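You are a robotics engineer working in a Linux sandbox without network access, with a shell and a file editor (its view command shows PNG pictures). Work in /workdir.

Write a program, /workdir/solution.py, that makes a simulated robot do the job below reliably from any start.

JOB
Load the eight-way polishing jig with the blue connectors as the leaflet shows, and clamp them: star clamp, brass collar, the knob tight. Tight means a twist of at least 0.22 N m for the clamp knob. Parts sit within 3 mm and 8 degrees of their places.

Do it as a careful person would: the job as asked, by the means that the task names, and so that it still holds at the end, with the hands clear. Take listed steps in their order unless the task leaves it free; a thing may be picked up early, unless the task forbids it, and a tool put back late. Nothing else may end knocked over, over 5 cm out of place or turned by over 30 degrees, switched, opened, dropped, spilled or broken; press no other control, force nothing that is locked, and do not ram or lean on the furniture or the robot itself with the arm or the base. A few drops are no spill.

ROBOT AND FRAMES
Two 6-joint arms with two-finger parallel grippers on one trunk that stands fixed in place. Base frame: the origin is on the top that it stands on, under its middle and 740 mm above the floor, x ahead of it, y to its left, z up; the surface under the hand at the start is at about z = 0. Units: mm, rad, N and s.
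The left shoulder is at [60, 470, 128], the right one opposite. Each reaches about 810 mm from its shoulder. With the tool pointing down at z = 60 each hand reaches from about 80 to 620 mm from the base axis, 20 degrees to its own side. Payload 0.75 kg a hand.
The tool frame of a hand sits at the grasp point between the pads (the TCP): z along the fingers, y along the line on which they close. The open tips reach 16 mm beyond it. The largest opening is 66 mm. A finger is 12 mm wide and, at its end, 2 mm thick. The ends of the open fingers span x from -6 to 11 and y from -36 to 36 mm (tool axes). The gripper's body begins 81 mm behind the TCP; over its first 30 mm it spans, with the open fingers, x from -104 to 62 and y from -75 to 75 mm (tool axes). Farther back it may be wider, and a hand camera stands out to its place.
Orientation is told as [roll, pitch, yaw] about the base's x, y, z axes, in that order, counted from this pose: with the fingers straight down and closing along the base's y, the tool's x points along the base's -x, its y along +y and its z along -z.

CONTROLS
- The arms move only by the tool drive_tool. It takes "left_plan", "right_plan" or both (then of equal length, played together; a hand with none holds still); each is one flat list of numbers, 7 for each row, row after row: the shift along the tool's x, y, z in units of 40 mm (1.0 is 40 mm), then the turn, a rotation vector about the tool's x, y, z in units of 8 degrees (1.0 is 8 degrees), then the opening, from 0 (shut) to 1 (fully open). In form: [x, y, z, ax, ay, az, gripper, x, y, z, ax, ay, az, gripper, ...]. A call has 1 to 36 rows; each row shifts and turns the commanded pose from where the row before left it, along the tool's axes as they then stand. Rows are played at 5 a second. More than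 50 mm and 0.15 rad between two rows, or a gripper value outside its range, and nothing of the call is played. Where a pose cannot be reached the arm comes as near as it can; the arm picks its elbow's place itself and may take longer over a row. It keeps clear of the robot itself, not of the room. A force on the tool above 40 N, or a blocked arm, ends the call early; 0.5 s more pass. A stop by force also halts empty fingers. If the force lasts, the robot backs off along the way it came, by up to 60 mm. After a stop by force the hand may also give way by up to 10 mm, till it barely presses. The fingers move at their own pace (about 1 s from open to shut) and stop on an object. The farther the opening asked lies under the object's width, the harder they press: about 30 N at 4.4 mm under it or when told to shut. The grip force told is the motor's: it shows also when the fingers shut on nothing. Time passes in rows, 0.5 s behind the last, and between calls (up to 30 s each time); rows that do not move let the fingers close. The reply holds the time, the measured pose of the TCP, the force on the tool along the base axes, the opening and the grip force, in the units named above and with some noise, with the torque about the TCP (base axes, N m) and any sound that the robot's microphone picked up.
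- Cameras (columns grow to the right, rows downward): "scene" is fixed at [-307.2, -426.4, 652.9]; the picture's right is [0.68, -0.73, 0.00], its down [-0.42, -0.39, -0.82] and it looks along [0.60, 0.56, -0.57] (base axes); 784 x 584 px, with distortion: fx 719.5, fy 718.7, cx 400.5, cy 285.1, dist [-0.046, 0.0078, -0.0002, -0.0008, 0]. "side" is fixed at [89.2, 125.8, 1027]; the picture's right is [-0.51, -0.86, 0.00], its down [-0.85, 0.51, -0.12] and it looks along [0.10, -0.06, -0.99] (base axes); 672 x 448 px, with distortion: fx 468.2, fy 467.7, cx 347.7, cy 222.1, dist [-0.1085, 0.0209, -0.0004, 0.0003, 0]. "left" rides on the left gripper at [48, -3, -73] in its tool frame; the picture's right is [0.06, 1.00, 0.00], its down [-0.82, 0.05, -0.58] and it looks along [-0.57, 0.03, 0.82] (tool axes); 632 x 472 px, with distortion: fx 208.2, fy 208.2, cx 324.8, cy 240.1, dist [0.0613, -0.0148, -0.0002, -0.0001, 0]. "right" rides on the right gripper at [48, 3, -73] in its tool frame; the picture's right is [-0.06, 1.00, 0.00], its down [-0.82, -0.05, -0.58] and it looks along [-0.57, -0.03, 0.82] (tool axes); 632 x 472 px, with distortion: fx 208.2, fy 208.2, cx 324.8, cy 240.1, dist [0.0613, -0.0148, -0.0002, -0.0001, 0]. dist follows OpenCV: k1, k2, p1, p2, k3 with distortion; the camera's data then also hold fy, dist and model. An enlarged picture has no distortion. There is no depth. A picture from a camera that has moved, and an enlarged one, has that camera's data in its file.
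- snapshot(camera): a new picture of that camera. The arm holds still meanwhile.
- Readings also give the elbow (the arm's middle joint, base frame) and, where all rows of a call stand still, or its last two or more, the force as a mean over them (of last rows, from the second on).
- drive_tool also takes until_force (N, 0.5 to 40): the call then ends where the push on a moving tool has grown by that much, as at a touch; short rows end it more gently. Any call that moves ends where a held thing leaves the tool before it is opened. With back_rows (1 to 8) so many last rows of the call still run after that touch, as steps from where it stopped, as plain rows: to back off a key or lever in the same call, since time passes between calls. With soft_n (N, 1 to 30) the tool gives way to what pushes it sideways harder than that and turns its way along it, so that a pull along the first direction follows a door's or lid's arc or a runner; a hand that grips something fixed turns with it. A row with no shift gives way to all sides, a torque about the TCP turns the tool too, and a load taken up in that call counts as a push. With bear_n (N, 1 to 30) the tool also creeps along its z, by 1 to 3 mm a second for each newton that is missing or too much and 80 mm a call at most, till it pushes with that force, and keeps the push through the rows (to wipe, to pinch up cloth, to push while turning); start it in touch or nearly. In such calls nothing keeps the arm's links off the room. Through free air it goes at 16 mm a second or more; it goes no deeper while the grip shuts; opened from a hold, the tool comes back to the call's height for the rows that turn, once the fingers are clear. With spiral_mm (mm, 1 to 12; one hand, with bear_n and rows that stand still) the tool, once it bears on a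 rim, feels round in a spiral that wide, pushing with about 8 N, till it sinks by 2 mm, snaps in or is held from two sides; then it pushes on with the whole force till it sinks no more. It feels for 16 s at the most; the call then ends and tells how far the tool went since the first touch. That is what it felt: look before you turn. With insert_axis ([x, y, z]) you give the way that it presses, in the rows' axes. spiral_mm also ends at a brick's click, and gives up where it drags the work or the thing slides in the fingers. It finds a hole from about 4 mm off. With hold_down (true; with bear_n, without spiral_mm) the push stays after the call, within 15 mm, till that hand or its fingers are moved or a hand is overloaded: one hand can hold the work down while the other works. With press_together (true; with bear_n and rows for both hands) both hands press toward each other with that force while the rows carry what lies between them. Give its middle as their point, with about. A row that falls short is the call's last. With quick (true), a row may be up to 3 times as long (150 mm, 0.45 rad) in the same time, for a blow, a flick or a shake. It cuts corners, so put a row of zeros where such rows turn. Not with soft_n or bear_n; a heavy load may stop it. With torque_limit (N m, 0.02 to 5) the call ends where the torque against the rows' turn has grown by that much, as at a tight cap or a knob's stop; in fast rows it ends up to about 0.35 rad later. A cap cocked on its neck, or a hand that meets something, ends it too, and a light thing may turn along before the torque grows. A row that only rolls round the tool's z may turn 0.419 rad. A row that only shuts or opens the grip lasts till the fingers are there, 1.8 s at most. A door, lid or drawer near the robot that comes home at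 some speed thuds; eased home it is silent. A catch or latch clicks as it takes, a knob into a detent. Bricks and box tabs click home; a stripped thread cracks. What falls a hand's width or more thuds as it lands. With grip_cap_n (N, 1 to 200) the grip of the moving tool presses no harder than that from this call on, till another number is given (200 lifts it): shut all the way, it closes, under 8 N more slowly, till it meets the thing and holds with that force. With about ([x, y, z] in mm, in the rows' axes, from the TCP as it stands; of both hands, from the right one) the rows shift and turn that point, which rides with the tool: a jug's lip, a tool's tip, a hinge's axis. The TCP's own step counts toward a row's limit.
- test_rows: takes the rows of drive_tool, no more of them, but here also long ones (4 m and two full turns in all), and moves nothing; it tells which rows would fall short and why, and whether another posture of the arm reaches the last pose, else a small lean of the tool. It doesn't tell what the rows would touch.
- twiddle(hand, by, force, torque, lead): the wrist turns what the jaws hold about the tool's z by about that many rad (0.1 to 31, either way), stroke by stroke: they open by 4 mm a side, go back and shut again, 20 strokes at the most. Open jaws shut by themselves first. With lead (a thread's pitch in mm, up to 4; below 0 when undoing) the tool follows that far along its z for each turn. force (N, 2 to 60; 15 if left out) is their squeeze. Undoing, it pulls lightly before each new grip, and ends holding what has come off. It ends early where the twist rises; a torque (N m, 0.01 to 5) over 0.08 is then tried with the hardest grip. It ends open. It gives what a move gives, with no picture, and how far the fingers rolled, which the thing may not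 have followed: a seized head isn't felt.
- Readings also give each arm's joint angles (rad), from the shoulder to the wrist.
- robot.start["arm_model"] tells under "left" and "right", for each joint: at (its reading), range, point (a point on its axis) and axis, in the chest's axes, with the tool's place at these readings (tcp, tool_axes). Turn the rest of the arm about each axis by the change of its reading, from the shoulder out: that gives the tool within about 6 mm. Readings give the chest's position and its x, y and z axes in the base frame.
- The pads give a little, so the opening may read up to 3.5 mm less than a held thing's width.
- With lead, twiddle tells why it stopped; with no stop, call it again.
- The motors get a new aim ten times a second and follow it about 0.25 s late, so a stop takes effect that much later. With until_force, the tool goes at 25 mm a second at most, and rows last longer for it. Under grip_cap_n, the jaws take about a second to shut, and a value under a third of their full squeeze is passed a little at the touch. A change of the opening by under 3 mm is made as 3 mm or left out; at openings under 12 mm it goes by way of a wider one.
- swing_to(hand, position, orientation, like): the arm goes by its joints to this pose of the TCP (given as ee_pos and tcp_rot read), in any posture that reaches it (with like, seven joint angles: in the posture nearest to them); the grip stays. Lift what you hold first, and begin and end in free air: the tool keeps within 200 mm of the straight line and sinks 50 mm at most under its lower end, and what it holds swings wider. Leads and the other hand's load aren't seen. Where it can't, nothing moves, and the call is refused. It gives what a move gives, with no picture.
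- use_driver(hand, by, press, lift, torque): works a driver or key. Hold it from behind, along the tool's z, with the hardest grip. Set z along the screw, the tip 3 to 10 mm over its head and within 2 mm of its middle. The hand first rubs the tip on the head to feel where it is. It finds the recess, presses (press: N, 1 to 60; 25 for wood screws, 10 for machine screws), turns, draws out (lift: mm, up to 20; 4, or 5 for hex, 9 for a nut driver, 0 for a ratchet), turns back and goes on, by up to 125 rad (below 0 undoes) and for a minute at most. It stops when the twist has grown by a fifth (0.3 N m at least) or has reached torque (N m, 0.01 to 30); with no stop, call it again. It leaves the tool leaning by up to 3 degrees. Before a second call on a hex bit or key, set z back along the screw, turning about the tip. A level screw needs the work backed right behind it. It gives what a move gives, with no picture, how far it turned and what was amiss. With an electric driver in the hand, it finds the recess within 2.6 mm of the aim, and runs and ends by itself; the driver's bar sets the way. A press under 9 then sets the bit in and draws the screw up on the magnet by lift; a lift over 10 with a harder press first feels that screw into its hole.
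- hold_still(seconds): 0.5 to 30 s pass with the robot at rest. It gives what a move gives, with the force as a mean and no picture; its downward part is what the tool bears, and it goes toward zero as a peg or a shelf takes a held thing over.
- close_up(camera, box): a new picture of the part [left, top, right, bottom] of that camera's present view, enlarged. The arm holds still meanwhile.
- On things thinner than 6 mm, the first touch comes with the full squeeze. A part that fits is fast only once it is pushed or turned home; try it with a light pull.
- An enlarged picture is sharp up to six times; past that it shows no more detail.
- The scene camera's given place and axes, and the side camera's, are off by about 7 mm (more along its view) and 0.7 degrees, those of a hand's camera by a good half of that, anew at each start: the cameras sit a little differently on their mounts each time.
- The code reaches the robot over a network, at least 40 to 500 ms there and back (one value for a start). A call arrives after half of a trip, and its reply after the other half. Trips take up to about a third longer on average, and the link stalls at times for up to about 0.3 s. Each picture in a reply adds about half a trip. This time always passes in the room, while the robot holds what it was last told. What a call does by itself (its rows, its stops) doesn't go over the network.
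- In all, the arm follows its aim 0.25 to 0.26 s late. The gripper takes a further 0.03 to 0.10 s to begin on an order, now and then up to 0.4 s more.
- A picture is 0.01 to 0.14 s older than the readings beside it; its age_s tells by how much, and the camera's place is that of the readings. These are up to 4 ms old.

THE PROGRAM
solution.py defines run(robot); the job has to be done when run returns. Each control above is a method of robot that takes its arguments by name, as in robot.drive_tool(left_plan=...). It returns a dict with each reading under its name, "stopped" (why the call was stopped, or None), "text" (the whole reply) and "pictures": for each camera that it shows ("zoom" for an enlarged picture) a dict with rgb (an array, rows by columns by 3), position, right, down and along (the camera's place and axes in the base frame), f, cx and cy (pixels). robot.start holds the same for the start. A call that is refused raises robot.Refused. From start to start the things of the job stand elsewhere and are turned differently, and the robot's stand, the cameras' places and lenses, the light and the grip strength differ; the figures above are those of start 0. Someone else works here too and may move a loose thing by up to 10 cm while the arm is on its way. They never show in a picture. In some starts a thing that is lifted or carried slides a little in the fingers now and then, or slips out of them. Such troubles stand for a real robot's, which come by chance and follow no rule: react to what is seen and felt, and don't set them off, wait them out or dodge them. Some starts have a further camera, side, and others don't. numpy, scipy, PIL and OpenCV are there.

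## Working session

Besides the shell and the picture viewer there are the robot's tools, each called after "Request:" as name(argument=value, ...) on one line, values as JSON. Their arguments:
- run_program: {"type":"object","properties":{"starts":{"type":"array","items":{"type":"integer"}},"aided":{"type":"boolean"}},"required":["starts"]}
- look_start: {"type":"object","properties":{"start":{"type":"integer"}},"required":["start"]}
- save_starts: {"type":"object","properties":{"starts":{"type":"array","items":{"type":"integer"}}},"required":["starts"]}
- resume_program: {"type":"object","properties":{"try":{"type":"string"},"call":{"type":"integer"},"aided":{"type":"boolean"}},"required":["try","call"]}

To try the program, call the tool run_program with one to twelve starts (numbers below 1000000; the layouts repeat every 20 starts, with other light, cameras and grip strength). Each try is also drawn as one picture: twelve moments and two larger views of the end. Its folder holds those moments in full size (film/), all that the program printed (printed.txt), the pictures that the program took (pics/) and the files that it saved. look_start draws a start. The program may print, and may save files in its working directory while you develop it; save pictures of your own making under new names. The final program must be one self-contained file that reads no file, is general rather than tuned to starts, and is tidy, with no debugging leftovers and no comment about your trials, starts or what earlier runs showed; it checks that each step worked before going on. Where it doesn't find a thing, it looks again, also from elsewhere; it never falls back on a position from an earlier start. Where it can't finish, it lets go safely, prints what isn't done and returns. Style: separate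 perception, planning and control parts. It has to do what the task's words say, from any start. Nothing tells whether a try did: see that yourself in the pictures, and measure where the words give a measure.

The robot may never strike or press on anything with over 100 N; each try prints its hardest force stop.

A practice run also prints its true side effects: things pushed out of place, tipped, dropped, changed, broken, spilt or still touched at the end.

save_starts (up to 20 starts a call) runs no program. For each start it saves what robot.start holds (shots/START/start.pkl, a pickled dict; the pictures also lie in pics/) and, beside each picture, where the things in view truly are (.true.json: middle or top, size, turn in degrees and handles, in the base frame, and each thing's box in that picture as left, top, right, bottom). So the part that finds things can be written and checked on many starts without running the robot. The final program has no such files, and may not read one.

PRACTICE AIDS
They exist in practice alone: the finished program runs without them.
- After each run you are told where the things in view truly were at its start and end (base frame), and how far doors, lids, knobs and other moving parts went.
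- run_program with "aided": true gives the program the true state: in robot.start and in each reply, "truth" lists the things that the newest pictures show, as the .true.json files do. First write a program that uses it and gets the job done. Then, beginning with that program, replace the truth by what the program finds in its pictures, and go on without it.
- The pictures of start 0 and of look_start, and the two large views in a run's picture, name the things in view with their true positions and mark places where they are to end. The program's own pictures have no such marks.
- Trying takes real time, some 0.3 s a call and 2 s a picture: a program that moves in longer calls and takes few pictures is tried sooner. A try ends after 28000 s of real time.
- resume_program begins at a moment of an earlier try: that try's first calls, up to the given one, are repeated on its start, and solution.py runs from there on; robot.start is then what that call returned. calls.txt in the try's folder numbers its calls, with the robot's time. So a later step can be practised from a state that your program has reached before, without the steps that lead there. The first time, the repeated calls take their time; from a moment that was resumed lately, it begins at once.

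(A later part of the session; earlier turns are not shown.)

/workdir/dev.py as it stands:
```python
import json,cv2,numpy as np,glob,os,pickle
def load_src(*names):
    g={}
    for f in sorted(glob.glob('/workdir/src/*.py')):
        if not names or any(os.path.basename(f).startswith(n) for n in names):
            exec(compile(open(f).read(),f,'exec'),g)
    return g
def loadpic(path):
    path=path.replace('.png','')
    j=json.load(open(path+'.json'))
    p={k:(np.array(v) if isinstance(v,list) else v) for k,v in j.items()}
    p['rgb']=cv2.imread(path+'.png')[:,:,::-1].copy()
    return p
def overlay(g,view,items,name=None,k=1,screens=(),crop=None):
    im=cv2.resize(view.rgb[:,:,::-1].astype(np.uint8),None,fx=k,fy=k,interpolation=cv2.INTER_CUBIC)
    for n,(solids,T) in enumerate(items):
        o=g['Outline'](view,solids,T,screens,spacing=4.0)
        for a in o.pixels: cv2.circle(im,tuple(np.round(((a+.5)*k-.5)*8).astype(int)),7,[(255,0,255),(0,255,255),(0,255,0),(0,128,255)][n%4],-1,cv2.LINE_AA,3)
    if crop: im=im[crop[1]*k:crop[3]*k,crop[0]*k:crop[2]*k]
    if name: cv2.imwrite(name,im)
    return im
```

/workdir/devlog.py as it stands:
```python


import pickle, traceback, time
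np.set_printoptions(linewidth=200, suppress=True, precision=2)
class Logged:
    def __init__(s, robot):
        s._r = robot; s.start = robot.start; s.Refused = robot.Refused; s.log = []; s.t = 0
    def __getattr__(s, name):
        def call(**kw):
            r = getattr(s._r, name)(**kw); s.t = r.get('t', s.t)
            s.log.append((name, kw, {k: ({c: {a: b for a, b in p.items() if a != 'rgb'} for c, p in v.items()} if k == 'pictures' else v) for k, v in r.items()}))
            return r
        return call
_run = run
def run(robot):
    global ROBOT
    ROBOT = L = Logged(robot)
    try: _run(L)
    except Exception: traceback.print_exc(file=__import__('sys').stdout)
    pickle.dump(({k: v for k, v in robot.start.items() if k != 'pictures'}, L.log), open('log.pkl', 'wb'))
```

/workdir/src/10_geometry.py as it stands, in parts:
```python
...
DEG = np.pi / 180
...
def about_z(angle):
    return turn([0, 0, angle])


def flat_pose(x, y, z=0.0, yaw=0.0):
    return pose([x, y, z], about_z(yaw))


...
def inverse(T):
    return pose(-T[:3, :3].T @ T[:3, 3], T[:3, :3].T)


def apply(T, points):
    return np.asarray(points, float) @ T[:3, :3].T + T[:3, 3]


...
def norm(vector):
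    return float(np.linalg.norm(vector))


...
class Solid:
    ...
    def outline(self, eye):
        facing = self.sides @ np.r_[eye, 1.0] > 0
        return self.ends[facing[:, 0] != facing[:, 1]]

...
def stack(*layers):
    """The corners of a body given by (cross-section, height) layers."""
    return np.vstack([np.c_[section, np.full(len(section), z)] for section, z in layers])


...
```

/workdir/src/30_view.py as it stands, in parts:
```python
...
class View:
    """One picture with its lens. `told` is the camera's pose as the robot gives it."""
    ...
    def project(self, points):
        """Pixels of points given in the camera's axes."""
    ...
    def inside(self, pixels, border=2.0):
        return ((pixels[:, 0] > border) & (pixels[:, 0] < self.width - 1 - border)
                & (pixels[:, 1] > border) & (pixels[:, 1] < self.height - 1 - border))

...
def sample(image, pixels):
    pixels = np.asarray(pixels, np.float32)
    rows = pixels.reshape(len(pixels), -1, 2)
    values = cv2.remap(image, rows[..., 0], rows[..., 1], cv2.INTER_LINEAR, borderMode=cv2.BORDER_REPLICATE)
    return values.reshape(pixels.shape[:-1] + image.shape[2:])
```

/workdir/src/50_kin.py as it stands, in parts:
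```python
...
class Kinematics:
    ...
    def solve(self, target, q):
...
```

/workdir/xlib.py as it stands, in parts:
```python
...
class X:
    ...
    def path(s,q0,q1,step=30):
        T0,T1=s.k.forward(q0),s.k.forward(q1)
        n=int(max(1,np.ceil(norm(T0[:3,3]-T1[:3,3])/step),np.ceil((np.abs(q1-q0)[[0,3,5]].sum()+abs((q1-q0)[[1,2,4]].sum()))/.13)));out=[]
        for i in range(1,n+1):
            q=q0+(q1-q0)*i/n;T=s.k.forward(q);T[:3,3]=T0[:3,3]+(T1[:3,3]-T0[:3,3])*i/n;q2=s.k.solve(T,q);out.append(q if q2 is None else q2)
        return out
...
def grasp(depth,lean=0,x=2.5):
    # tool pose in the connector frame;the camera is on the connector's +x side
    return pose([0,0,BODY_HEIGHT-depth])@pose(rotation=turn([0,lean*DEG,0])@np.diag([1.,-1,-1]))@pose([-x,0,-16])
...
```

Request:
run_program(starts=[43,44,45,46,49,51,53,54,55,57,58,59], aided=true)

```text
start 43: the program ran to its end; ended at 36 s after 20 calls; force stops 0; side effects: none; picture: runs/019_start43/film.png
truly, at the start (base frame, mm): unpolished connector middle [190.0, 379.0, 36.0], turned -90.0 degrees; unpolished connector middle [190.0, 347.0, 36.0], turned -90.0 degrees; unpolished connector middle [190.0, 283.0, 36.0], turned -90.0 degrees; unpolished connector middle [190.0, 251.0, 36.0], turned -90.0 degrees; unpolished connector middle [190.0, -51.0, 36.0], turned -90.0 degrees; unpolished connector middle [190.0, -115.0, 36.0], turned -90.0 degrees; unpolished connector middle [190.0, -147.0, 36.0], turned -90.0 degrees; unpolished connector middle [190.0, -179.0, 36.0], turned -90.0 degrees; star clamp middle [315.0, 236.0, 17.0], turned -152.0 degrees; brass collar middle [63.0, -189.0, 6.0], turned -80.0 degrees; clamp knob middle [347.0, -131.0,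 10.0], turned 103.0 degrees; unpolished connector middle [190.0, -83.0, 36.0], turned -90.0 degrees; eight-way polishing jig middle [255.0, 100.0, 56.0], turned -90.0 degrees; unpolished connector middle [190.0, 315.0, 36.0], turned -90.0 degrees; leaflet middle [551.0, 86.0, 133.0], turned -91.0 degrees; scrap tray middle [260.0, -360.0, 18.0], turned -90.0 degrees
truly, at the end (base frame, mm): unpolished connector middle [190.0, 379.0, 36.0], turned -90.0 degrees; unpolished connector middle [190.0, 347.0, 36.0], turned -90.0 degrees; unpolished connector middle [190.0, 283.0, 36.0], turned -90.0 degrees; unpolished connector middle [190.0, 251.0, 36.0], turned -90.0 degrees; unpolished connector middle [190.0, -51.0, 36.0], turned -90.0 degrees; unpolished connector middle [190.0, -115.0, 36.0], turned -90.0 degrees; unpolished connector middle [190.0, -147.0, 36.0], turned -90.0 degrees; unpolished connector middle [190.0, -179.0, 36.0], turned -90.0 degrees; star clamp middle [315.0, 236.0, 17.0], turned -152.0 degrees; brass collar middle [63.0, -189.0, 6.0], turned -80.0 degrees; clamp knob middle [347.0, -131.0, 10.0], turned 103.0 degrees; brass thumb nut middle [255.0, -500.0, 53.0], turned -90.0 degrees; guide pulley middle [255.0, -542.0, 23.0], turned -90.0 degrees; bridge bar middle [255.0, -600.0, 41.0], turned -90.0 degrees; capstan roller middle [255.0, -600.0, 23.0], turned -90.0 degrees; scrap tray middle [260.0, -360.0, 18.0], turned -90.0 degrees

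start 44: the program ran to its end; ended at 30 s after 20 calls; force stops 0; side effects: none; picture: runs/019_start44/film.png
truly, at the start (base frame, mm): unpolished connector middle [190.0, 379.0, 36.0], turned -90.0 degrees; unpolished connector middle [190.0, 347.0, 36.0], turned -90.0 degrees; unpolished connector middle [190.0, 283.0, 36.0], turned -90.0 degrees; unpolished connector middle [190.0, 251.0, 36.0], turned -90.0 degrees; unpolished connector middle [190.0, -51.0, 36.0], turned -90.0 degrees; unpolished connector middle [190.0, -115.0, 36.0], turned -90.0 degrees; unpolished connector middle [190.0, -147.0, 36.0], turned -90.0 degrees; unpolished connector middle [190.0, -179.0, 36.0], turned -90.0 degrees; star clamp middle [275.0, 268.0, 17.0], turned -153.0 degrees; brass collar middle [390.0, 264.0, 6.0], turned 69.0 degrees; clamp knob middle [281.0, -144.0, 10.0], turned -17.0 degrees; unpolished connector middle [190.0, -83.0, 36.0], turned -90.0 degrees; eight-way polishing jig middle [255.0, 100.0, 56.0], turned -90.0 degrees; unpolished connector middle [190.0, 315.0, 36.0], turned -90.0 degrees; leaflet middle [562.0, 65.0, 133.0], turned -84.0 degrees; scrap tray middle [260.0, -360.0, 18.0], turned -90.0 degrees
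truly, at the end (base frame, mm): unpolished connector middle [190.0, 379.0, 36.0], turned -90.0 degrees; unpolished connector middle [190.0, 347.0, 36.0], turned -90.0 degrees; unpolished connector middle [190.0, 283.0, 36.0], turned -90.0 degrees; unpolished connector middle [190.0, 251.0, 36.0], turned -90.0 degrees; unpolished connector middle [190.0, -51.0, 36.0], turned -90.0 degrees; unpolished connector middle [190.0, -115.0, 36.0], turned -90.0 degrees; unpolished connector middle [190.0, -147.0, 36.0], turned -90.0 degrees; unpolished connector middle [190.0, -179.0, 36.0], turned -90.0 degrees; star clamp middle [275.0, 268.0, 17.0], turned -153.0 degrees; brass collar middle [390.0, 264.0, 6.0], turned 69.0 degrees; clamp knob middle [281.0, -144.0, 10.0], turned -17.0 degrees; brass thumb nut middle [255.0, -500.0, 53.0], turned -90.0 degrees; guide pulley middle [255.0, -542.0, 23.0], turned -90.0 degrees; bridge bar middle [255.0, -600.0, 41.0], turned -90.0 degrees; capstan roller middle [255.0, -600.0, 23.0], turned -90.0 degrees; scrap tray middle [260.0, -360.0, 18.0], turned -90.0 degrees

start 45: the program ran to its end; ended at 37 s after 20 calls; force stops 0; side effects: none; picture: runs/019_start45/film.png
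truly, at the start (base frame, mm): unpolished connector middle [240.0, 429.0, 36.0], turned -90.0 degrees; unpolished connector middle [240.0, 397.0, 36.0], turned -90.0 degrees; unpolished connector middle [240.0, 333.0, 36.0], turned -90.0 degrees; unpolished connector middle [240.0, 301.0, 36.0], turned -90.0 degrees; unpolished connector middle [240.0, -1.0, 36.0], turned -90.0 degrees; unpolished connector middle [240.0, -65.0, 36.0], turned -90.0 degrees; unpolished connector middle [240.0, -97.0, 36.0], turned -90.0 degrees; unpolished connector middle [240.0, -129.0, 36.0], turned -90.0 degrees; star clamp middle [108.0, 135.0, 17.0], turned 39.0 degrees; brass collar middle [325.0, -167.0, 6.0], turned -162.0 degrees; clamp knob middle [164.0, 22.0, 10.0], turned -100.0 degrees; brass thumb nut middle [305.0, -450.0, 53.0], turned -90.0 degrees; guide pulley middle [305.0, -492.0, 23.0], turned -90.0 degrees; bridge bar middle [305.0, -550.0, 41.0], turned -90.0 degrees; capstan roller middle [305.0, -550.0, 23.0], turned -90.0 degrees; leaflet middle [569.0, -550.0, 133.0], turned -90.0 degrees
truly, at the end (base frame, mm): unpolished connector middle [240.0, 429.0, 36.0], turned -90.0 degrees; unpolished connector middle [240.0, 397.0, 36.0], turned -90.0 degrees; unpolished connector middle [240.0, 333.0, 36.0], turned -90.0 degrees; unpolished connector middle [240.0, 301.0, 36.0], turned -90.0 degrees; unpolished connector middle [240.0, -1.0, 36.0], turned -90.0 degrees; unpolished connector middle [240.0, -65.0, 36.0], turned -90.0 degrees; unpolished connector middle [240.0, -97.0, 36.0], turned -90.0 degrees; unpolished connector middle [240.0, -129.0, 36.0], turned -90.0 degrees; star clamp middle [108.0, 135.0, 17.0], turned 39.0 degrees; brass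 collar middle [325.0, -167.0, 6.0], turned -162.0 degrees; clamp knob middle [164.0, 22.0, 10.0], turned -100.0 degrees; brass thumb nut middle [305.0, -450.0, 53.0], turned -90.0 degrees; bridge bar middle [305.0, -550.0, 41.0], turned -90.0 degrees; guide pulley middle [305.0, -492.0, 23.0], turned -90.0 degrees; capstan roller middle [305.0, -550.0, 23.0], turned -90.0 degrees; unpolished connector middle [240.0, 365.0, 36.0], turned -90.0 degrees

start 46: the program ran to its end; ended at 34 s after 20 calls; force stops 0; side effects: none; picture: runs/019_start46/film.png
truly, at the start (base frame, mm): unpolished connector middle [240.0, 429.0, 36.0], turned -90.0 degrees; unpolished connector middle [240.0, 397.0, 36.0], turned -90.0 degrees; unpolished connector middle [240.0, 333.0, 36.0], turned -90.0 degrees; unpolished connector middle [240.0, 301.0, 36.0], turned -90.0 degrees; unpolished connector middle [240.0, -1.0, 36.0], turned -90.0 degrees; unpolished connector middle [240.0, -65.0, 36.0], turned -90.0 degrees; unpolished connector middle [240.0, -97.0, 36.0], turned -90.0 degrees; unpolished connector middle [240.0, -129.0, 36.0], turned -90.0 degrees; star clamp middle [72.0, 196.0, 17.0], turned -42.0 degrees; brass collar middle [112.0, -129.0, 6.0], turned 76.0 degrees; clamp knob middle [170.0, 74.0, 10.0], turned 160.0 degrees; unpolished connector middle [240.0, -33.0, 36.0], turned -90.0 degrees; eight-way polishing jig middle [305.0, 150.0, 56.0], turned -90.0 degrees; unpolished connector middle [240.0, 365.0, 36.0], turned -90.0 degrees; leaflet middle [523.0, 267.0, 133.0], turned -76.0 degrees; scrap tray middle [310.0, -310.0, 18.0], turned -90.0 degrees
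truly, at the end (base frame, mm): unpolished connector middle [240.0, 429.0, 36.0], turned -90.0 degrees; unpolished connector middle [240.0, 397.0, 36.0], turned -90.0 degrees; unpolished connector middle [240.0, 333.0, 36.0], turned -90.0 degrees; unpolished connector middle [240.0, 301.0, 36.0], turned -90.0 degrees; unpolished connector middle [240.0, -1.0, 36.0], turned -90.0 degrees; unpolished connector middle [240.0, -65.0, 36.0], turned -90.0 degrees; unpolished connector middle [240.0, -97.0, 36.0], turned -90.0 degrees; unpolished connector middle [240.0, -129.0, 36.0], turned -90.0 degrees; star clamp middle [72.0, 196.0, 17.0], turned -42.0 degrees; brass collar middle [112.0, -129.0, 6.0], turned 76.0 degrees; clamp knob middle [170.0, 74.0, 10.0], turned 160.0 degrees; brass thumb nut middle [305.0, -450.0, 53.0], turned -90.0 degrees; bridge bar middle [305.0, -550.0, 41.0], turned -90.0 degrees; guide pulley middle [305.0, -492.0, 23.0], turned -90.0 degrees; capstan roller middle [305.0, -550.0, 23.0], turned -90.0 degrees; guide head plate middle [305.0, -550.0, 27.0], turned -90.0 degrees

start 49: the program ran to its end; ended at 41 s after 20 calls; force stops 0; side effects: none; picture: runs/019_start49/film.png
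truly, at the start (base frame, mm): unpolished connector middle [240.0, 429.0, 36.0], turned -90.0 degrees; unpolished connector middle [240.0, 397.0, 36.0], turned -90.0 degrees; unpolished connector middle [240.0, 333.0, 36.0], turned -90.0 degrees; unpolished connector middle [240.0, 301.0, 36.0], turned -90.0 degrees; unpolished connector middle [240.0, -1.0, 36.0], turned -90.0 degrees; unpolished connector middle [240.0, -65.0, 36.0], turned -90.0 degrees; unpolished connector middle [240.0, -97.0, 36.0], turned -90.0 degrees; unpolished connector middle [240.0, -129.0, 36.0], turned -90.0 degrees; star clamp middle [342.0, 455.0, 17.0], turned -9.0 degrees; brass collar middle [151.0, 133.0, 6.0], turned 10.0 degrees; clamp knob middle [113.0, 16.0, 10.0], turned -23.0 degrees; brass thumb nut middle [305.0, -450.0, 53.0], turned -90.0 degrees; bridge bar middle [305.0, -550.0, 41.0], turned -90.0 degrees; guide pulley middle [305.0, -492.0, 23.0], turned -90.0 degrees; capstan roller middle [305.0, -550.0, 23.0], turned -90.0 degrees; leaflet middle [569.0, -550.0, 133.0], turned -90.0 degrees
truly, at the end (base frame, mm): unpolished connector middle [240.0, 429.0, 36.0], turned -90.0 degrees; unpolished connector middle [240.0, 397.0, 36.0], turned -90.0 degrees; unpolished connector middle [240.0, 333.0, 36.0], turned -90.0 degrees; unpolished connector middle [240.0, 301.0, 36.0], turned -90.0 degrees; unpolished connector middle [240.0, -1.0, 36.0], turned -90.0 degrees; unpolished connector middle [240.0, -65.0, 36.0], turned -90.0 degrees; unpolished connector middle [240.0, -97.0, 36.0], turned -90.0 degrees; unpolished connector middle [240.0, -129.0, 36.0], turned -90.0 degrees; star clamp middle [342.0, 455.0, 17.0], turned -9.0 degrees; brass collar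 middle [151.0, 133.0, 6.0], turned 10.0 degrees; clamp knob middle [113.0, 16.0, 10.0], turned -23.0 degrees; brass thumb nut middle [305.0, -450.0, 53.0], turned -90.0 degrees; bridge bar middle [305.0, -550.0, 41.0], turned -90.0 degrees; guide pulley middle [305.0, -492.0, 23.0], turned -90.0 degrees; capstan roller middle [305.0, -550.0, 23.0], turned -90.0 degrees; unpolished connector middle [240.0, 365.0, 36.0], turned -90.0 degrees

start 51: the program ran to its end; ended at 29 s after 20 calls; force stops 0; side effects: none; picture: runs/019_start51/film.png
truly, at the start (base frame, mm): unpolished connector middle [240.0, 279.0, 36.0], turned -90.0 degrees; unpolished connector middle [240.0, 247.0, 36.0], turned -90.0 degrees; unpolished connector middle [240.0, 183.0, 36.0], turned -90.0 degrees; unpolished connector middle [240.0, 151.0, 36.0], turned -90.0 degrees; unpolished connector middle [240.0, -151.0, 36.0], turned -90.0 degrees; unpolished connector middle [240.0, -215.0, 36.0], turned -90.0 degrees; unpolished connector middle [240.0, -247.0, 36.0], turned -90.0 degrees; unpolished connector middle [240.0, -279.0, 36.0], turned -90.0 degrees; star clamp middle [128.0, 235.0, 17.0], turned 54.0 degrees; brass collar middle [418.0, 23.0, 6.0], turned -42.0 degrees; clamp knob middle [353.0, 107.0, 10.0], turned -43.0 degrees; eight-way polishing jig middle [305.0, 0.0, 56.0], turned -90.0 degrees; unpolished connector middle [240.0, -183.0, 36.0], turned -90.0 degrees; unpolished connector middle [240.0, 215.0, 36.0], turned -90.0 degrees; leaflet middle [595.0, 8.0, 133.0], turned -100.0 degrees
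truly, at the end (base frame, mm): unpolished connector middle [240.0, 279.0, 36.0], turned -90.0 degrees; unpolished connector middle [240.0, 247.0, 36.0], turned -90.0 degrees; unpolished connector middle [240.0, 183.0, 36.0], turned -90.0 degrees; unpolished connector middle [240.0, 151.0, 36.0], turned -90.0 degrees; unpolished connector middle [240.0, -151.0, 36.0], turned -90.0 degrees; unpolished connector middle [240.0, -215.0, 36.0], turned -90.0 degrees; unpolished connector middle [240.0, -247.0, 36.0], turned -90.0 degrees; unpolished connector middle [240.0, -279.0, 36.0], turned -90.0 degrees; star clamp middle [128.0, 235.0, 17.0], turned 54.0 degrees; brass collar middle [418.0, 23.0, 6.0], turned -42.0 degrees; clamp knob middle [353.0, 107.0, 10.0], turned -43.0 degrees; brass thumb nut middle [305.0, -600.0, 53.0], turned -90.0 degrees; scrap tray middle [310.0, -460.0, 18.0], turned -90.0 degrees; guide pulley middle [305.0, -642.0, 23.0], turned -90.0 degrees; bridge bar middle [305.0, -700.0, 41.0], turned -90.0 degrees; capstan roller middle [305.0, -700.0, 23.0], turned -90.0 degrees

start 53: the program ran to its end; ended at 28 s after 20 calls; force stops 0; side effects: none; picture: runs/019_start53/film.png
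truly, at the start (base frame, mm): unpolished connector middle [240.0, 329.0, 36.0], turned -90.0 degrees; unpolished connector middle [240.0, 297.0, 36.0], turned -90.0 degrees; unpolished connector middle [240.0, 233.0, 36.0], turned -90.0 degrees; unpolished connector middle [240.0, 201.0, 36.0], turned -90.0 degrees; unpolished connector middle [240.0, -101.0, 36.0], turned -90.0 degrees; unpolished connector middle [240.0, -165.0, 36.0], turned -90.0 degrees; unpolished connector middle [240.0, -197.0, 36.0], turned -90.0 degrees; unpolished connector middle [240.0, -229.0, 36.0], turned -90.0 degrees; star clamp middle [325.0, 225.0, 17.0], turned 101.0 degrees; brass collar middle [183.0, -51.0, 6.0], turned -88.0 degrees; clamp knob middle [43.0, -207.0, 10.0], turned 40.0 degrees; leaflet middle [506.0, 176.0, 133.0], turned -86.0 degrees; unpolished connector middle [240.0, -133.0, 36.0], turned -90.0 degrees; unpolished connector middle [240.0, 265.0, 36.0], turned -90.0 degrees; eight-way polishing jig middle [305.0, 50.0, 56.0], turned -90.0 degrees; scrap tray middle [310.0, -410.0, 18.0], turned -90.0 degrees
truly, at the end (base frame, mm): unpolished connector middle [240.0, 329.0, 36.0], turned -90.0 degrees; unpolished connector middle [240.0, 297.0, 36.0], turned -90.0 degrees; unpolished connector middle [240.0, 233.0, 36.0], turned -90.0 degrees; unpolished connector middle [240.0, 201.0, 36.0], turned -90.0 degrees; unpolished connector middle [240.0, -101.0, 36.0], turned -90.0 degrees; unpolished connector middle [240.0, -165.0, 36.0], turned -90.0 degrees; unpolished connector middle [240.0, -197.0, 36.0], turned -90.0 degrees; unpolished connector middle [240.0, -229.0, 36.0], turned -90.0 degrees; star clamp middle [325.0, 225.0, 17.0],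 turned 101.0 degrees; brass collar middle [183.0, -51.0, 6.0], turned -88.0 degrees; clamp knob middle [43.0, -207.0, 10.0], turned 40.0 degrees; brass thumb nut middle [305.0, -550.0, 53.0], turned -90.0 degrees; scrap tray middle [310.0, -410.0, 18.0], turned -90.0 degrees; guide pulley middle [305.0, -592.0, 23.0], turned -90.0 degrees; bridge bar middle [305.0, -650.0, 41.0], turned -90.0 degrees; capstan roller middle [305.0, -650.0, 23.0], turned -90.0 degrees

start 54: the program ran to its end; ended at 33 s after 20 calls; force stops 0; side effects: none; picture: runs/019_start54/film.png
truly, at the start (base frame, mm): unpolished connector middle [240.0, 329.0, 36.0], turned -90.0 degrees; unpolished connector middle [240.0, 297.0, 36.0], turned -90.0 degrees; unpolished connector middle [240.0, 233.0, 36.0], turned -90.0 degrees; unpolished connector middle [240.0, 201.0, 36.0], turned -90.0 degrees; unpolished connector middle [240.0, -101.0, 36.0], turned -90.0 degrees; unpolished connector middle [240.0, -165.0, 36.0], turned -90.0 degrees; unpolished connector middle [240.0, -197.0, 36.0], turned -90.0 degrees; unpolished connector middle [240.0, -229.0, 36.0], turned -90.0 degrees; star clamp middle [69.0, 314.0, 17.0], turned 158.0 degrees; brass collar middle [142.0, -170.0, 6.0], turned 86.0 degrees; clamp knob middle [453.0, -24.0, 10.0], turned 11.0 degrees; eight-way polishing jig middle [305.0, 50.0, 56.0], turned -90.0 degrees; unpolished connector middle [240.0, -133.0, 36.0], turned -90.0 degrees; leaflet middle [607.0, -16.0, 133.0], turned -94.0 degrees; unpolished connector middle [240.0, 265.0, 36.0], turned -90.0 degrees; scrap tray middle [310.0, -410.0, 18.0], turned -90.0 degrees
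truly, at the end (base frame, mm): unpolished connector middle [240.0, 329.0, 36.0], turned -90.0 degrees; unpolished connector middle [240.0, 297.0, 36.0], turned -90.0 degrees; unpolished connector middle [240.0, 233.0, 36.0], turned -90.0 degrees; unpolished connector middle [240.0, 201.0, 36.0], turned -90.0 degrees; unpolished connector middle [240.0, -101.0, 36.0], turned -90.0 degrees; unpolished connector middle [240.0, -165.0, 36.0], turned -90.0 degrees; unpolished connector middle [240.0, -197.0, 36.0], turned -90.0 degrees; unpolished connector middle [240.0, -229.0, 36.0], turned -90.0 degrees; star clamp middle [69.0, 314.0, 17.0], turned 158.0 degrees; brass collar middle [142.0, -170.0, 6.0], turned 86.0 degrees; clamp knob middle [453.0, -24.0, 10.0], turned 11.0 degrees; brass thumb nut middle [305.0, -550.0, 53.0], turned -90.0 degrees; scrap tray middle [310.0, -410.0, 18.0], turned -90.0 degrees; guide pulley middle [305.0, -592.0, 23.0], turned -90.0 degrees; bridge bar middle [305.0, -650.0, 41.0], turned -90.0 degrees; capstan roller middle [305.0, -650.0, 23.0], turned -90.0 degrees

start 55: the program ran to its end; ended at 29 s after 20 calls; force stops 0; side effects: none; picture: runs/019_start55/film.png
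truly, at the start (base frame, mm): unpolished connector middle [240.0, 329.0, 36.0], turned -90.0 degrees; unpolished connector middle [240.0, 297.0, 36.0], turned -90.0 degrees; unpolished connector middle [240.0, 233.0, 36.0], turned -90.0 degrees; unpolished connector middle [240.0, 201.0, 36.0], turned -90.0 degrees; unpolished connector middle [240.0, -101.0, 36.0], turned -90.0 degrees; unpolished connector middle [240.0, -165.0, 36.0], turned -90.0 degrees; unpolished connector middle [240.0, -197.0, 36.0], turned -90.0 degrees; unpolished connector middle [240.0, -229.0, 36.0], turned -90.0 degrees; star clamp middle [349.0, 352.0, 17.0], turned -17.0 degrees; brass collar middle [424.0, -215.0, 6.0], turned 23.0 degrees; clamp knob middle [136.0, -12.0, 10.0], turned 71.0 degrees; brass thumb nut middle [305.0, -550.0, 53.0], turned -90.0 degrees; scrap tray middle [310.0, -410.0, 18.0], turned -90.0 degrees; unpolished connector middle [240.0, 265.0, 36.0], turned -90.0 degrees; guide pulley middle [305.0, -592.0, 23.0], turned -90.0 degrees; bridge bar middle [305.0, -650.0, 41.0], turned -90.0 degrees
truly, at the end (base frame, mm): unpolished connector middle [240.0, 329.0, 36.0], turned -90.0 degrees; unpolished connector middle [240.0, 297.0, 36.0], turned -90.0 degrees; unpolished connector middle [240.0, 233.0, 36.0], turned -90.0 degrees; unpolished connector middle [240.0, 201.0, 36.0], turned -90.0 degrees; unpolished connector middle [240.0, -101.0, 36.0], turned -90.0 degrees; unpolished connector middle [240.0, -165.0, 36.0], turned -90.0 degrees; unpolished connector middle [240.0, -197.0, 36.0], turned -90.0 degrees; unpolished connector middle [240.0, -229.0, 36.0], turned -90.0 degrees; star clamp middle [349.0, 352.0, 17.0], turned -17.0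 degrees; brass collar middle [424.0, -215.0, 6.0], turned 23.0 degrees; clamp knob middle [136.0, -12.0, 10.0], turned 71.0 degrees; brass thumb nut middle [305.0, -550.0, 53.0], turned -90.0 degrees; scrap tray middle [310.0, -410.0, 18.0], turned -90.0 degrees; guide pulley middle [305.0, -592.0, 23.0], turned -90.0 degrees; bridge bar middle [305.0, -650.0, 41.0], turned -90.0 degrees; capstan roller middle [305.0, -650.0, 23.0], turned -90.0 degrees

start 57: the program ran to its end; ended at 30 s after 20 calls; force stops 0; side effects: none; picture: runs/019_start57/film.png
truly, at the start (base frame, mm): unpolished connector middle [240.0, 329.0, 36.0], turned -90.0 degrees; unpolished connector middle [240.0, 297.0, 36.0], turned -90.0 degrees; unpolished connector middle [240.0, 233.0, 36.0], turned -90.0 degrees; unpolished connector middle [240.0, 201.0, 36.0], turned -90.0 degrees; unpolished connector middle [240.0, -101.0, 36.0], turned -90.0 degrees; unpolished connector middle [240.0, -165.0, 36.0], turned -90.0 degrees; unpolished connector middle [240.0, -197.0, 36.0], turned -90.0 degrees; unpolished connector middle [240.0, -229.0, 36.0], turned -90.0 degrees; star clamp middle [153.0, 35.0, 17.0], turned -67.0 degrees; brass collar middle [346.0, -59.0, 6.0], turned -70.0 degrees; clamp knob middle [402.0, 23.0, 10.0], turned -63.0 degrees; eight-way polishing jig middle [305.0, 50.0, 56.0], turned -90.0 degrees; unpolished connector middle [240.0, 265.0, 36.0], turned -90.0 degrees; unpolished connector middle [240.0, -133.0, 36.0], turned -90.0 degrees; leaflet middle [568.0, 158.0, 133.0], turned -93.0 degrees; scrap tray middle [310.0, -410.0, 18.0], turned -90.0 degrees
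truly, at the end (base frame, mm): unpolished connector middle [240.0, 329.0, 36.0], turned -90.0 degrees; unpolished connector middle [240.0, 297.0, 36.0], turned -90.0 degrees; unpolished connector middle [240.0, 233.0, 36.0], turned -90.0 degrees; unpolished connector middle [240.0, 201.0, 36.0], turned -90.0 degrees; unpolished connector middle [240.0, -101.0, 36.0], turned -90.0 degrees; unpolished connector middle [240.0, -165.0, 36.0], turned -90.0 degrees; unpolished connector middle [240.0, -197.0, 36.0], turned -90.0 degrees; unpolished connector middle [240.0, -229.0, 36.0], turned -90.0 degrees; star clamp middle [153.0, 35.0, 17.0], turned -67.0 degrees; brass collar middle [346.0, -59.0, 6.0], turned -70.0 degrees; clamp knob middle [402.0, 23.0, 10.0], turned -63.0 degrees; brass thumb nut middle [305.0, -550.0, 53.0], turned -90.0 degrees; scrap tray middle [310.0, -410.0, 18.0], turned -90.0 degrees; guide pulley middle [305.0, -592.0, 23.0], turned -90.0 degrees; bridge bar middle [305.0, -650.0, 41.0], turned -90.0 degrees; capstan roller middle [305.0, -650.0, 23.0], turned -90.0 degrees

start 58: the program ran to its end; ended at 31 s after 20 calls; force stops 0; side effects: none; picture: runs/019_start58/film.png
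truly, at the start (base frame, mm): unpolished connector middle [240.0, 329.0, 36.0], turned -90.0 degrees; unpolished connector middle [240.0, 297.0, 36.0], turned -90.0 degrees; unpolished connector middle [240.0, 233.0, 36.0], turned -90.0 degrees; unpolished connector middle [240.0, 201.0, 36.0], turned -90.0 degrees; unpolished connector middle [240.0, -101.0, 36.0], turned -90.0 degrees; unpolished connector middle [240.0, -165.0, 36.0], turned -90.0 degrees; unpolished connector middle [240.0, -197.0, 36.0], turned -90.0 degrees; unpolished connector middle [240.0, -229.0, 36.0], turned -90.0 degrees; star clamp middle [353.0, 293.0, 17.0], turned 58.0 degrees; brass collar middle [357.0, 182.0, 6.0], turned 122.0 degrees; clamp knob middle [398.0, -180.0, 10.0], turned -166.0 degrees; unpolished connector middle [240.0, -133.0, 36.0], turned -90.0 degrees; unpolished connector middle [240.0, 265.0, 36.0], turned -90.0 degrees; eight-way polishing jig middle [305.0, 50.0, 56.0], turned -90.0 degrees; leaflet middle [537.0, 78.0, 133.0], turned -88.0 degrees; scrap tray middle [310.0, -410.0, 18.0], turned -90.0 degrees
truly, at the end (base frame, mm): unpolished connector middle [240.0, 329.0, 36.0], turned -90.0 degrees; unpolished connector middle [240.0, 297.0, 36.0], turned -90.0 degrees; unpolished connector middle [240.0, 233.0, 36.0], turned -90.0 degrees; unpolished connector middle [240.0, 201.0, 36.0], turned -90.0 degrees; unpolished connector middle [240.0, -101.0, 36.0], turned -90.0 degrees; unpolished connector middle [240.0, -165.0, 36.0], turned -90.0 degrees; unpolished connector middle [240.0, -197.0, 36.0], turned -90.0 degrees; unpolished connector middle [240.0, -229.0, 36.0], turned -90.0 degrees; star clamp middle [353.0, 293.0, 17.0],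 turned 58.0 degrees; brass collar middle [357.0, 182.0, 6.0], turned 122.0 degrees; clamp knob middle [398.0, -180.0, 10.0], turned -166.0 degrees; brass thumb nut middle [305.0, -550.0, 53.0], turned -90.0 degrees; scrap tray middle [310.0, -410.0, 18.0], turned -90.0 degrees; guide pulley middle [305.0, -592.0, 23.0], turned -90.0 degrees; bridge bar middle [305.0, -650.0, 41.0], turned -90.0 degrees; capstan roller middle [305.0, -650.0, 23.0], turned -90.0 degrees

start 59: the program ran to its end; ended at 31 s after 20 calls; force stops 0; side effects: none; picture: runs/019_start59/film.png
truly, at the start (base frame, mm): unpolished connector middle [190.0, 329.0, 36.0], turned -90.0 degrees; unpolished connector middle [190.0, 297.0, 36.0], turned -90.0 degrees; unpolished connector middle [190.0, 233.0, 36.0], turned -90.0 degrees; unpolished connector middle [190.0, 201.0, 36.0], turned -90.0 degrees; unpolished connector middle [190.0, -101.0, 36.0], turned -90.0 degrees; unpolished connector middle [190.0, -165.0, 36.0], turned -90.0 degrees; unpolished connector middle [190.0, -197.0, 36.0], turned -90.0 degrees; unpolished connector middle [190.0, -229.0, 36.0], turned -90.0 degrees; star clamp middle [293.0, 225.0, 17.0], turned -157.0 degrees; brass collar middle [405.0, 137.0, 6.0], turned 115.0 degrees; clamp knob middle [348.0, -107.0, 10.0], turned 70.0 degrees; unpolished connector middle [190.0, -133.0, 36.0], turned -90.0 degrees; eight-way polishing jig middle [255.0, 50.0, 56.0], turned -90.0 degrees; leaflet middle [558.0, 41.0, 133.0], turned -91.0 degrees; unpolished connector middle [190.0, 265.0, 36.0], turned -90.0 degrees; scrap tray middle [260.0, -410.0, 18.0], turned -90.0 degrees
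truly, at the end (base frame, mm): unpolished connector middle [190.0, 329.0, 36.0], turned -90.0 degrees; unpolished connector middle [190.0, 297.0, 36.0], turned -90.0 degrees; unpolished connector middle [190.0, 233.0, 36.0], turned -90.0 degrees; unpolished connector middle [190.0, 201.0, 36.0], turned -90.0 degrees; unpolished connector middle [190.0, -101.0, 36.0], turned -90.0 degrees; unpolished connector middle [190.0, -165.0, 36.0], turned -90.0 degrees; unpolished connector middle [190.0, -197.0, 36.0], turned -90.0 degrees; unpolished connector middle [190.0, -229.0, 36.0], turned -90.0 degrees; star clamp middle [293.0, 225.0, 17.0], turned -157.0 degrees; brass collar middle [405.0, 137.0, 6.0], turned 115.0 degrees; clamp knob middle [348.0, -107.0, 10.0], turned 70.0 degrees; brass thumb nut middle [255.0, -550.0, 53.0], turned -90.0 degrees; scrap tray middle [260.0, -410.0, 18.0], turned -90.0 degrees; guide pulley middle [255.0, -592.0, 23.0], turned -90.0 degrees; bridge bar middle [255.0, -650.0, 41.0], turned -90.0 degrees; capstan roller middle [255.0, -650.0, 23.0], turned -90.0 degrees
```

```bash
cd /workdir; ls runs | tail -12; ls runs/019_start43/pics
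```

```text
019_start43
019_start44
019_start45
019_start46
019_start49
019_start51
019_start53
019_start54
019_start55
019_start57
019_start58
019_start59
000_left.json
000_left.png
000_right.json
000_right.png
000_scene.json
000_scene.png
000_side.json
000_side.png
002_right.json
002_right.png
003_zoom.json
003_zoom.png
006_right.json
006_right.png
007_zoom.json
007_zoom.png
009_right.json
009_right.png
010_zoom.json
010_zoom.png
015_left.json
015_left.png
016_zoom.json
016_zoom.png
019_left.json
019_left.png
020_zoom.json
020_zoom.png
022_left.json
022_left.png
023_zoom.json
023_zoom.png
```

```bash
cd /workdir
cat >> dev.py <<'E'
def load_log(run):
    start,log=pickle.load(open(f'/workdir/runs/{run}/log.pkl','rb'))
    files=[f for f in sorted(glob.glob(f'/workdir/runs/{run}/pics/*.png'),key=lambda f:int(os.path.basename(f).split('_')[0])) if not os.path.basename(f).startswith('000')]
    n=sum(len(r.get('pictures') or {}) for _,_,r in log);files=files[len(files)-n:];i=0
    class Pic(dict):
        def __missing__(s,k):
            if k=='rgb': return cv2.imread(s['file'])[:,:,::-1].copy()
            raise KeyError(k)
    for name,kw,r in log:
        for c in list(r.get('pictures') or {}):
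            r['pictures'][c]=Pic(r['pictures'][c],file=files[i]);i+=1
    return start,log
def layout(s):
    out={}
    for f in glob.glob(f'/workdir/shots/{s%20}/pics/*.true.json'):
        for t in json.load(open(f))['things']:
            if t['name'] in('star clamp','brass collar','clamp knob'): out[t['name'].split()[0 if t['name'][0]=='s' else 1]]=t['centre'][:2]+[t['yaw']]
    j={0:(305,0),10:(305,0),11:(305,0),1:(255,0),12:(255,0),3:(255,100),4:(255,100),5:(305,150),6:(305,150),9:(305,150),19:(255,50)}.get(s%20,(305,50))
    out['jig']=list(j)+[0];out['L']=[j[0]-65,j[1]+215,0];out['R']=[j[0]-65,j[1]-215,0]
    return out
E
python3 - <<'E'
from dev import *
ims=[]
for s in (46,53,58):
    st,log=load_log(f'019_start{s}')
    P=[r['pictures'][k['camera']]['rgb'][:240] for n,k,r in log if n=='snapshot']
    ims.append(np.vstack([np.hstack(P[:3]),np.hstack(P[3:])]))
cv2.imwrite('/tmp/m.png',cv2.resize(np.vstack(ims),None,fx=.85,fy=.85,interpolation=cv2.INTER_AREA)[...,::-1])
E
```

```text
(no output)
```

View /tmp/m.png

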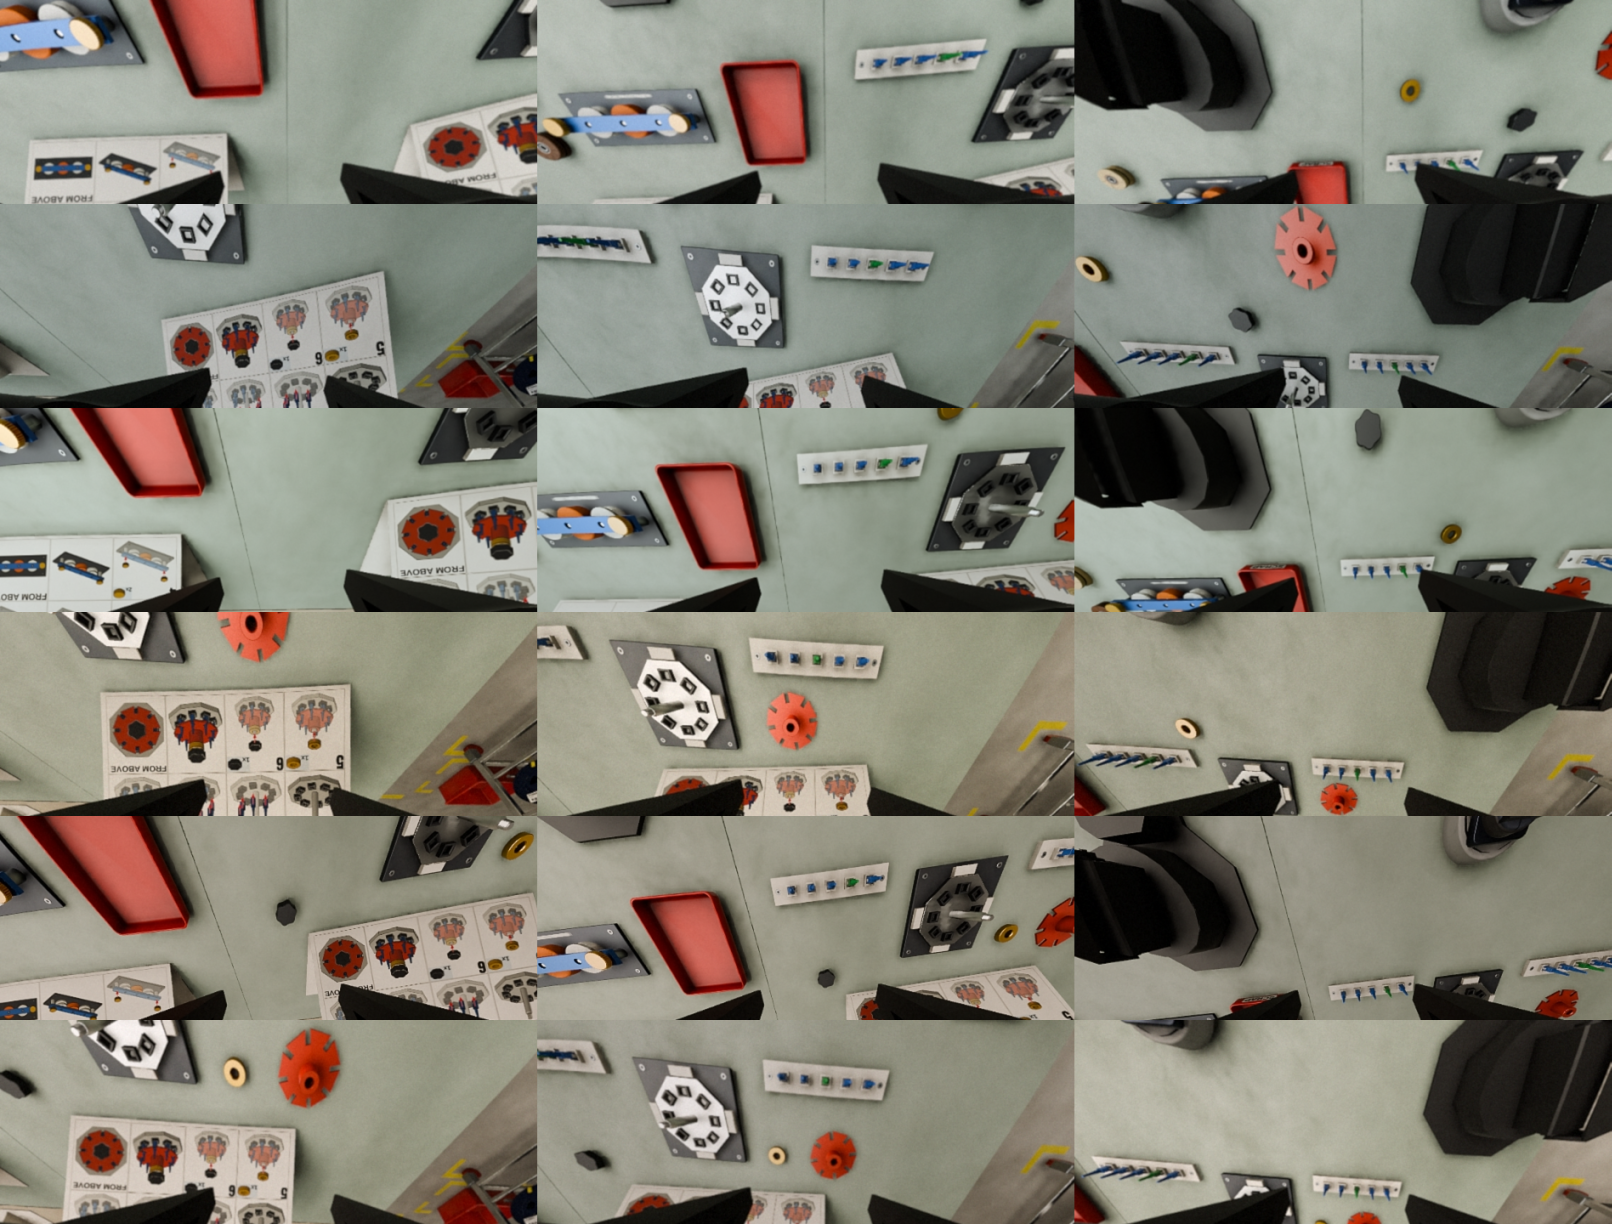

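```bash
cd /workdir && cat > src/34_top.py <<'E'


CELL = 2.0
GRID_X, GRID_Y = np.arange(-60, 640, CELL), np.arange(-540, 620, CELL)
GRID = np.stack(np.meshgrid(GRID_X, GRID_Y, indexing="ij"), -1)


def cell_of(points):
    cells = np.round((np.asarray(points)[..., :2] - GRID[0, 0]) / CELL).astype(int)
    return tuple(np.moveaxis(np.clip(cells, 0, np.array(GRID.shape[:2]) - 1), -1, 0))


def ramp(values, low, high):
    return np.clip((values - low) / (high - low), 0, 1).astype(np.float32)


def stencil(outline, yaw, margin, size):
    """The cells of a square patch that lie within a margin of a turned outline."""
    patch = np.zeros((2 * size + 1, 2 * size + 1), np.uint8)
    corners = (outline @ about_z(yaw)[:2, :2].T / CELL + size)[:, ::-1]
    cv2.fillConvexPoly(patch, np.round(corners * 16).astype(np.int32), 1, shift=4)
    return (cv2.distanceTransform(1 - patch, cv2.DIST_L2, 5) * CELL <= margin).astype(np.float32)


class TopView:
    """The part of a picture above the fingers, laid flat on the table.

    `layers` tells for each cell, from 0 to 1, whether it is bare table, dark, red and so on."""

    def __init__(self, view, camera, last_row):
        self.view, self.camera = view, camera
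        points = apply(inverse(camera), np.c_[GRID.reshape(-1, 2), np.full(GRID.size // 2, 5.0)])
        pixels = view.project(points)
        seen = view.inside(pixels) & (pixels[:, 1] < last_row) & (np.abs(points[:, :2]).max(1) < 1.6 * points[:, 2])
        self.seen = seen.reshape(GRID.shape[:2])
        colours = sample(cv2.GaussianBlur(view.rgb, (0, 0), 0.8), pixels.reshape(GRID.shape))
        r, g, b = np.moveaxis(np.log(colours + 15), -1, 0)
        shades = np.dstack([(r + g + b) / 3, r - g, b - g])
        light, red, blue = np.moveaxis(shades - self.table_shade(shades), -1, 0)
        tint = np.hypot(cv2.blur(red, (3, 3)), cv2.blur(blue, (3, 3)) / 1.5)
        bare = ramp(tint, 0.05, 0.025) * ramp(light, -0.45, -0.3) * ramp(light, 0.2, 0.12)
        layers = {"bare": bare, "filled": 1 - bare,
                  "dark": ramp(light, -0.25, -0.5) * ramp(tint, 0.35, 0.2),
                  "light": ramp(red + blue / 2 + light / 2, 0.04, 0.12) * ramp(tint, 0.3, 0.2),
                  "red": ramp(red, 0.12, 0.25) * ramp(blue / np.maximum(red, 0.01), -1.0, -0.6),
                  "brass": ramp(red - blue, 0.12, 0.28) * ramp(blue / np.maximum(red, 0.01), -0.5, -0.9),
                  "blue": ramp(blue - red, 0.25, 0.5) * ramp(blue, 0.0, 0.12)}
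        self.layers = {name: layer * self.seen for name, layer in layers.items()}

    def table_shade(self, shades):
        """The colour that the bare table has at each cell: the commonest one, varying smoothly."""
        place = (GRID - self.camera[:2, 3]) / (self.camera[2, 3] + 100)
        u, v = np.moveaxis(place / np.sqrt(1 + (place ** 2).sum(-1, keepdims=True)), -1, 0)
        terms = np.dstack([np.ones_like(u), u, v, u * u, u * v, v * v])
        chosen = np.nonzero(self.seen & (GRID[..., 0] < 480))
        if len(chosen[0]) < 50:
            return np.zeros(3)
        thin = slice(None, None, 1 + len(chosen[0]) // 3000)
        known, values = terms[chosen][thin], shades[chosen][thin]
        spread = np.array([0.15, 0.02, 0.03])
        trials = values[::10]
        likeness = np.exp(-(((values[None] - trials[:, None]) / spread) ** 2).sum(-1) / 2).sum(1)
        model = np.zeros((6, 3))
        model[0] = trials[np.argmax(likeness * (trials[:, 0] > np.log(60)))]
        for _ in range(6):
            weight = np.exp(-(((values - known @ model) / spread) ** 2).sum(1) / 2)
            stiffness = np.diag([1e-6] + [0.001 * len(known)] * 5)
            model = np.linalg.solve((known.T * weight) @ known + stiffness, (known.T * weight) @ values)
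        return (terms @ model).astype(np.float32)

    def spots(self, layer, outline, period, count=2):
        """The places (score, pose) where the layer best fills this outline and has bare table around it."""
        size = int((np.linalg.norm(outline, axis=1).max() + 26) / CELL)
        yaws = np.arange(0, max(period, 0.01), 10 * DEG)
        seen, scores = self.seen.astype(np.float32), []
        for yaw in yaws:
            inner, ring = stencil(outline, yaw, 0, size), stencil(outline, yaw, 24, size) - stencil(outline, yaw, 10, size)

            def mean(image, kernel):
                return cv2.filter2D(image, -1, kernel / kernel.sum(), borderType=cv2.BORDER_CONSTANT)

            around = mean(self.layers["bare"], ring) / np.maximum(mean(seen, ring), 0.6)
            scores.append(mean(self.layers[layer], inner) * around)
        score, found = np.max(scores, 0), []
        for _ in range(count):
            cell = np.unravel_index(np.argmax(score), score.shape)
            found.append((float(score[cell]), flat_pose(*GRID[cell], 0, yaws[np.argmax([s[cell] for s in scores])])))
            score = score * (np.linalg.norm(GRID - GRID[cell], axis=-1) > size * CELL)
        return found
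E
cat > d1.py <<'E'
from dev import *
import sys,time
globals().update(load_src());np.set_printoptions(precision=2,suppress=True,linewidth=200)
def tops(s):
    st,log=load_log(f'019_start{s}');out=[]
    for n,k,r in log:
        if n=='snapshot':
            v=View(r['pictures'][k['camera']]);out.append(TopView(v,v.told,185))
    return out
if __name__=='__main__':
    ims=[]
    for s in map(int,sys.argv[1:]):
        t=time.time();T=tops(s);print(time.time()-t)
        row=[]
        for t in T:
            L=t.layers;im=np.dstack([L['bare']*.35]*3)+L['light'][...,None]*[1,1,1]+L['dark'][...,None]*[.6,0,.6]+L['red'][...,None]*[0,0,1]+L['brass'][...,None]*[0,1,1]+L['blue'][...,None]*[1,.3,0]
            im[~t.seen]=[0,.2,0];rows=np.nonzero(t.seen.any(1))[0];row.append(im[rows[0]:rows[0]+140])
        ims.append(np.vstack([np.hstack(row[:3]),np.hstack(row[3:])]))
    cv2.imwrite('/tmp/m.png',(np.clip(np.vstack(ims),0,1)*255).astype('uint8'))
E
python3 d1.py 46 53 58 59
```

```text
0.6765458583831787
0.6569521427154541
0.6468524932861328
0.5929000377655029
```

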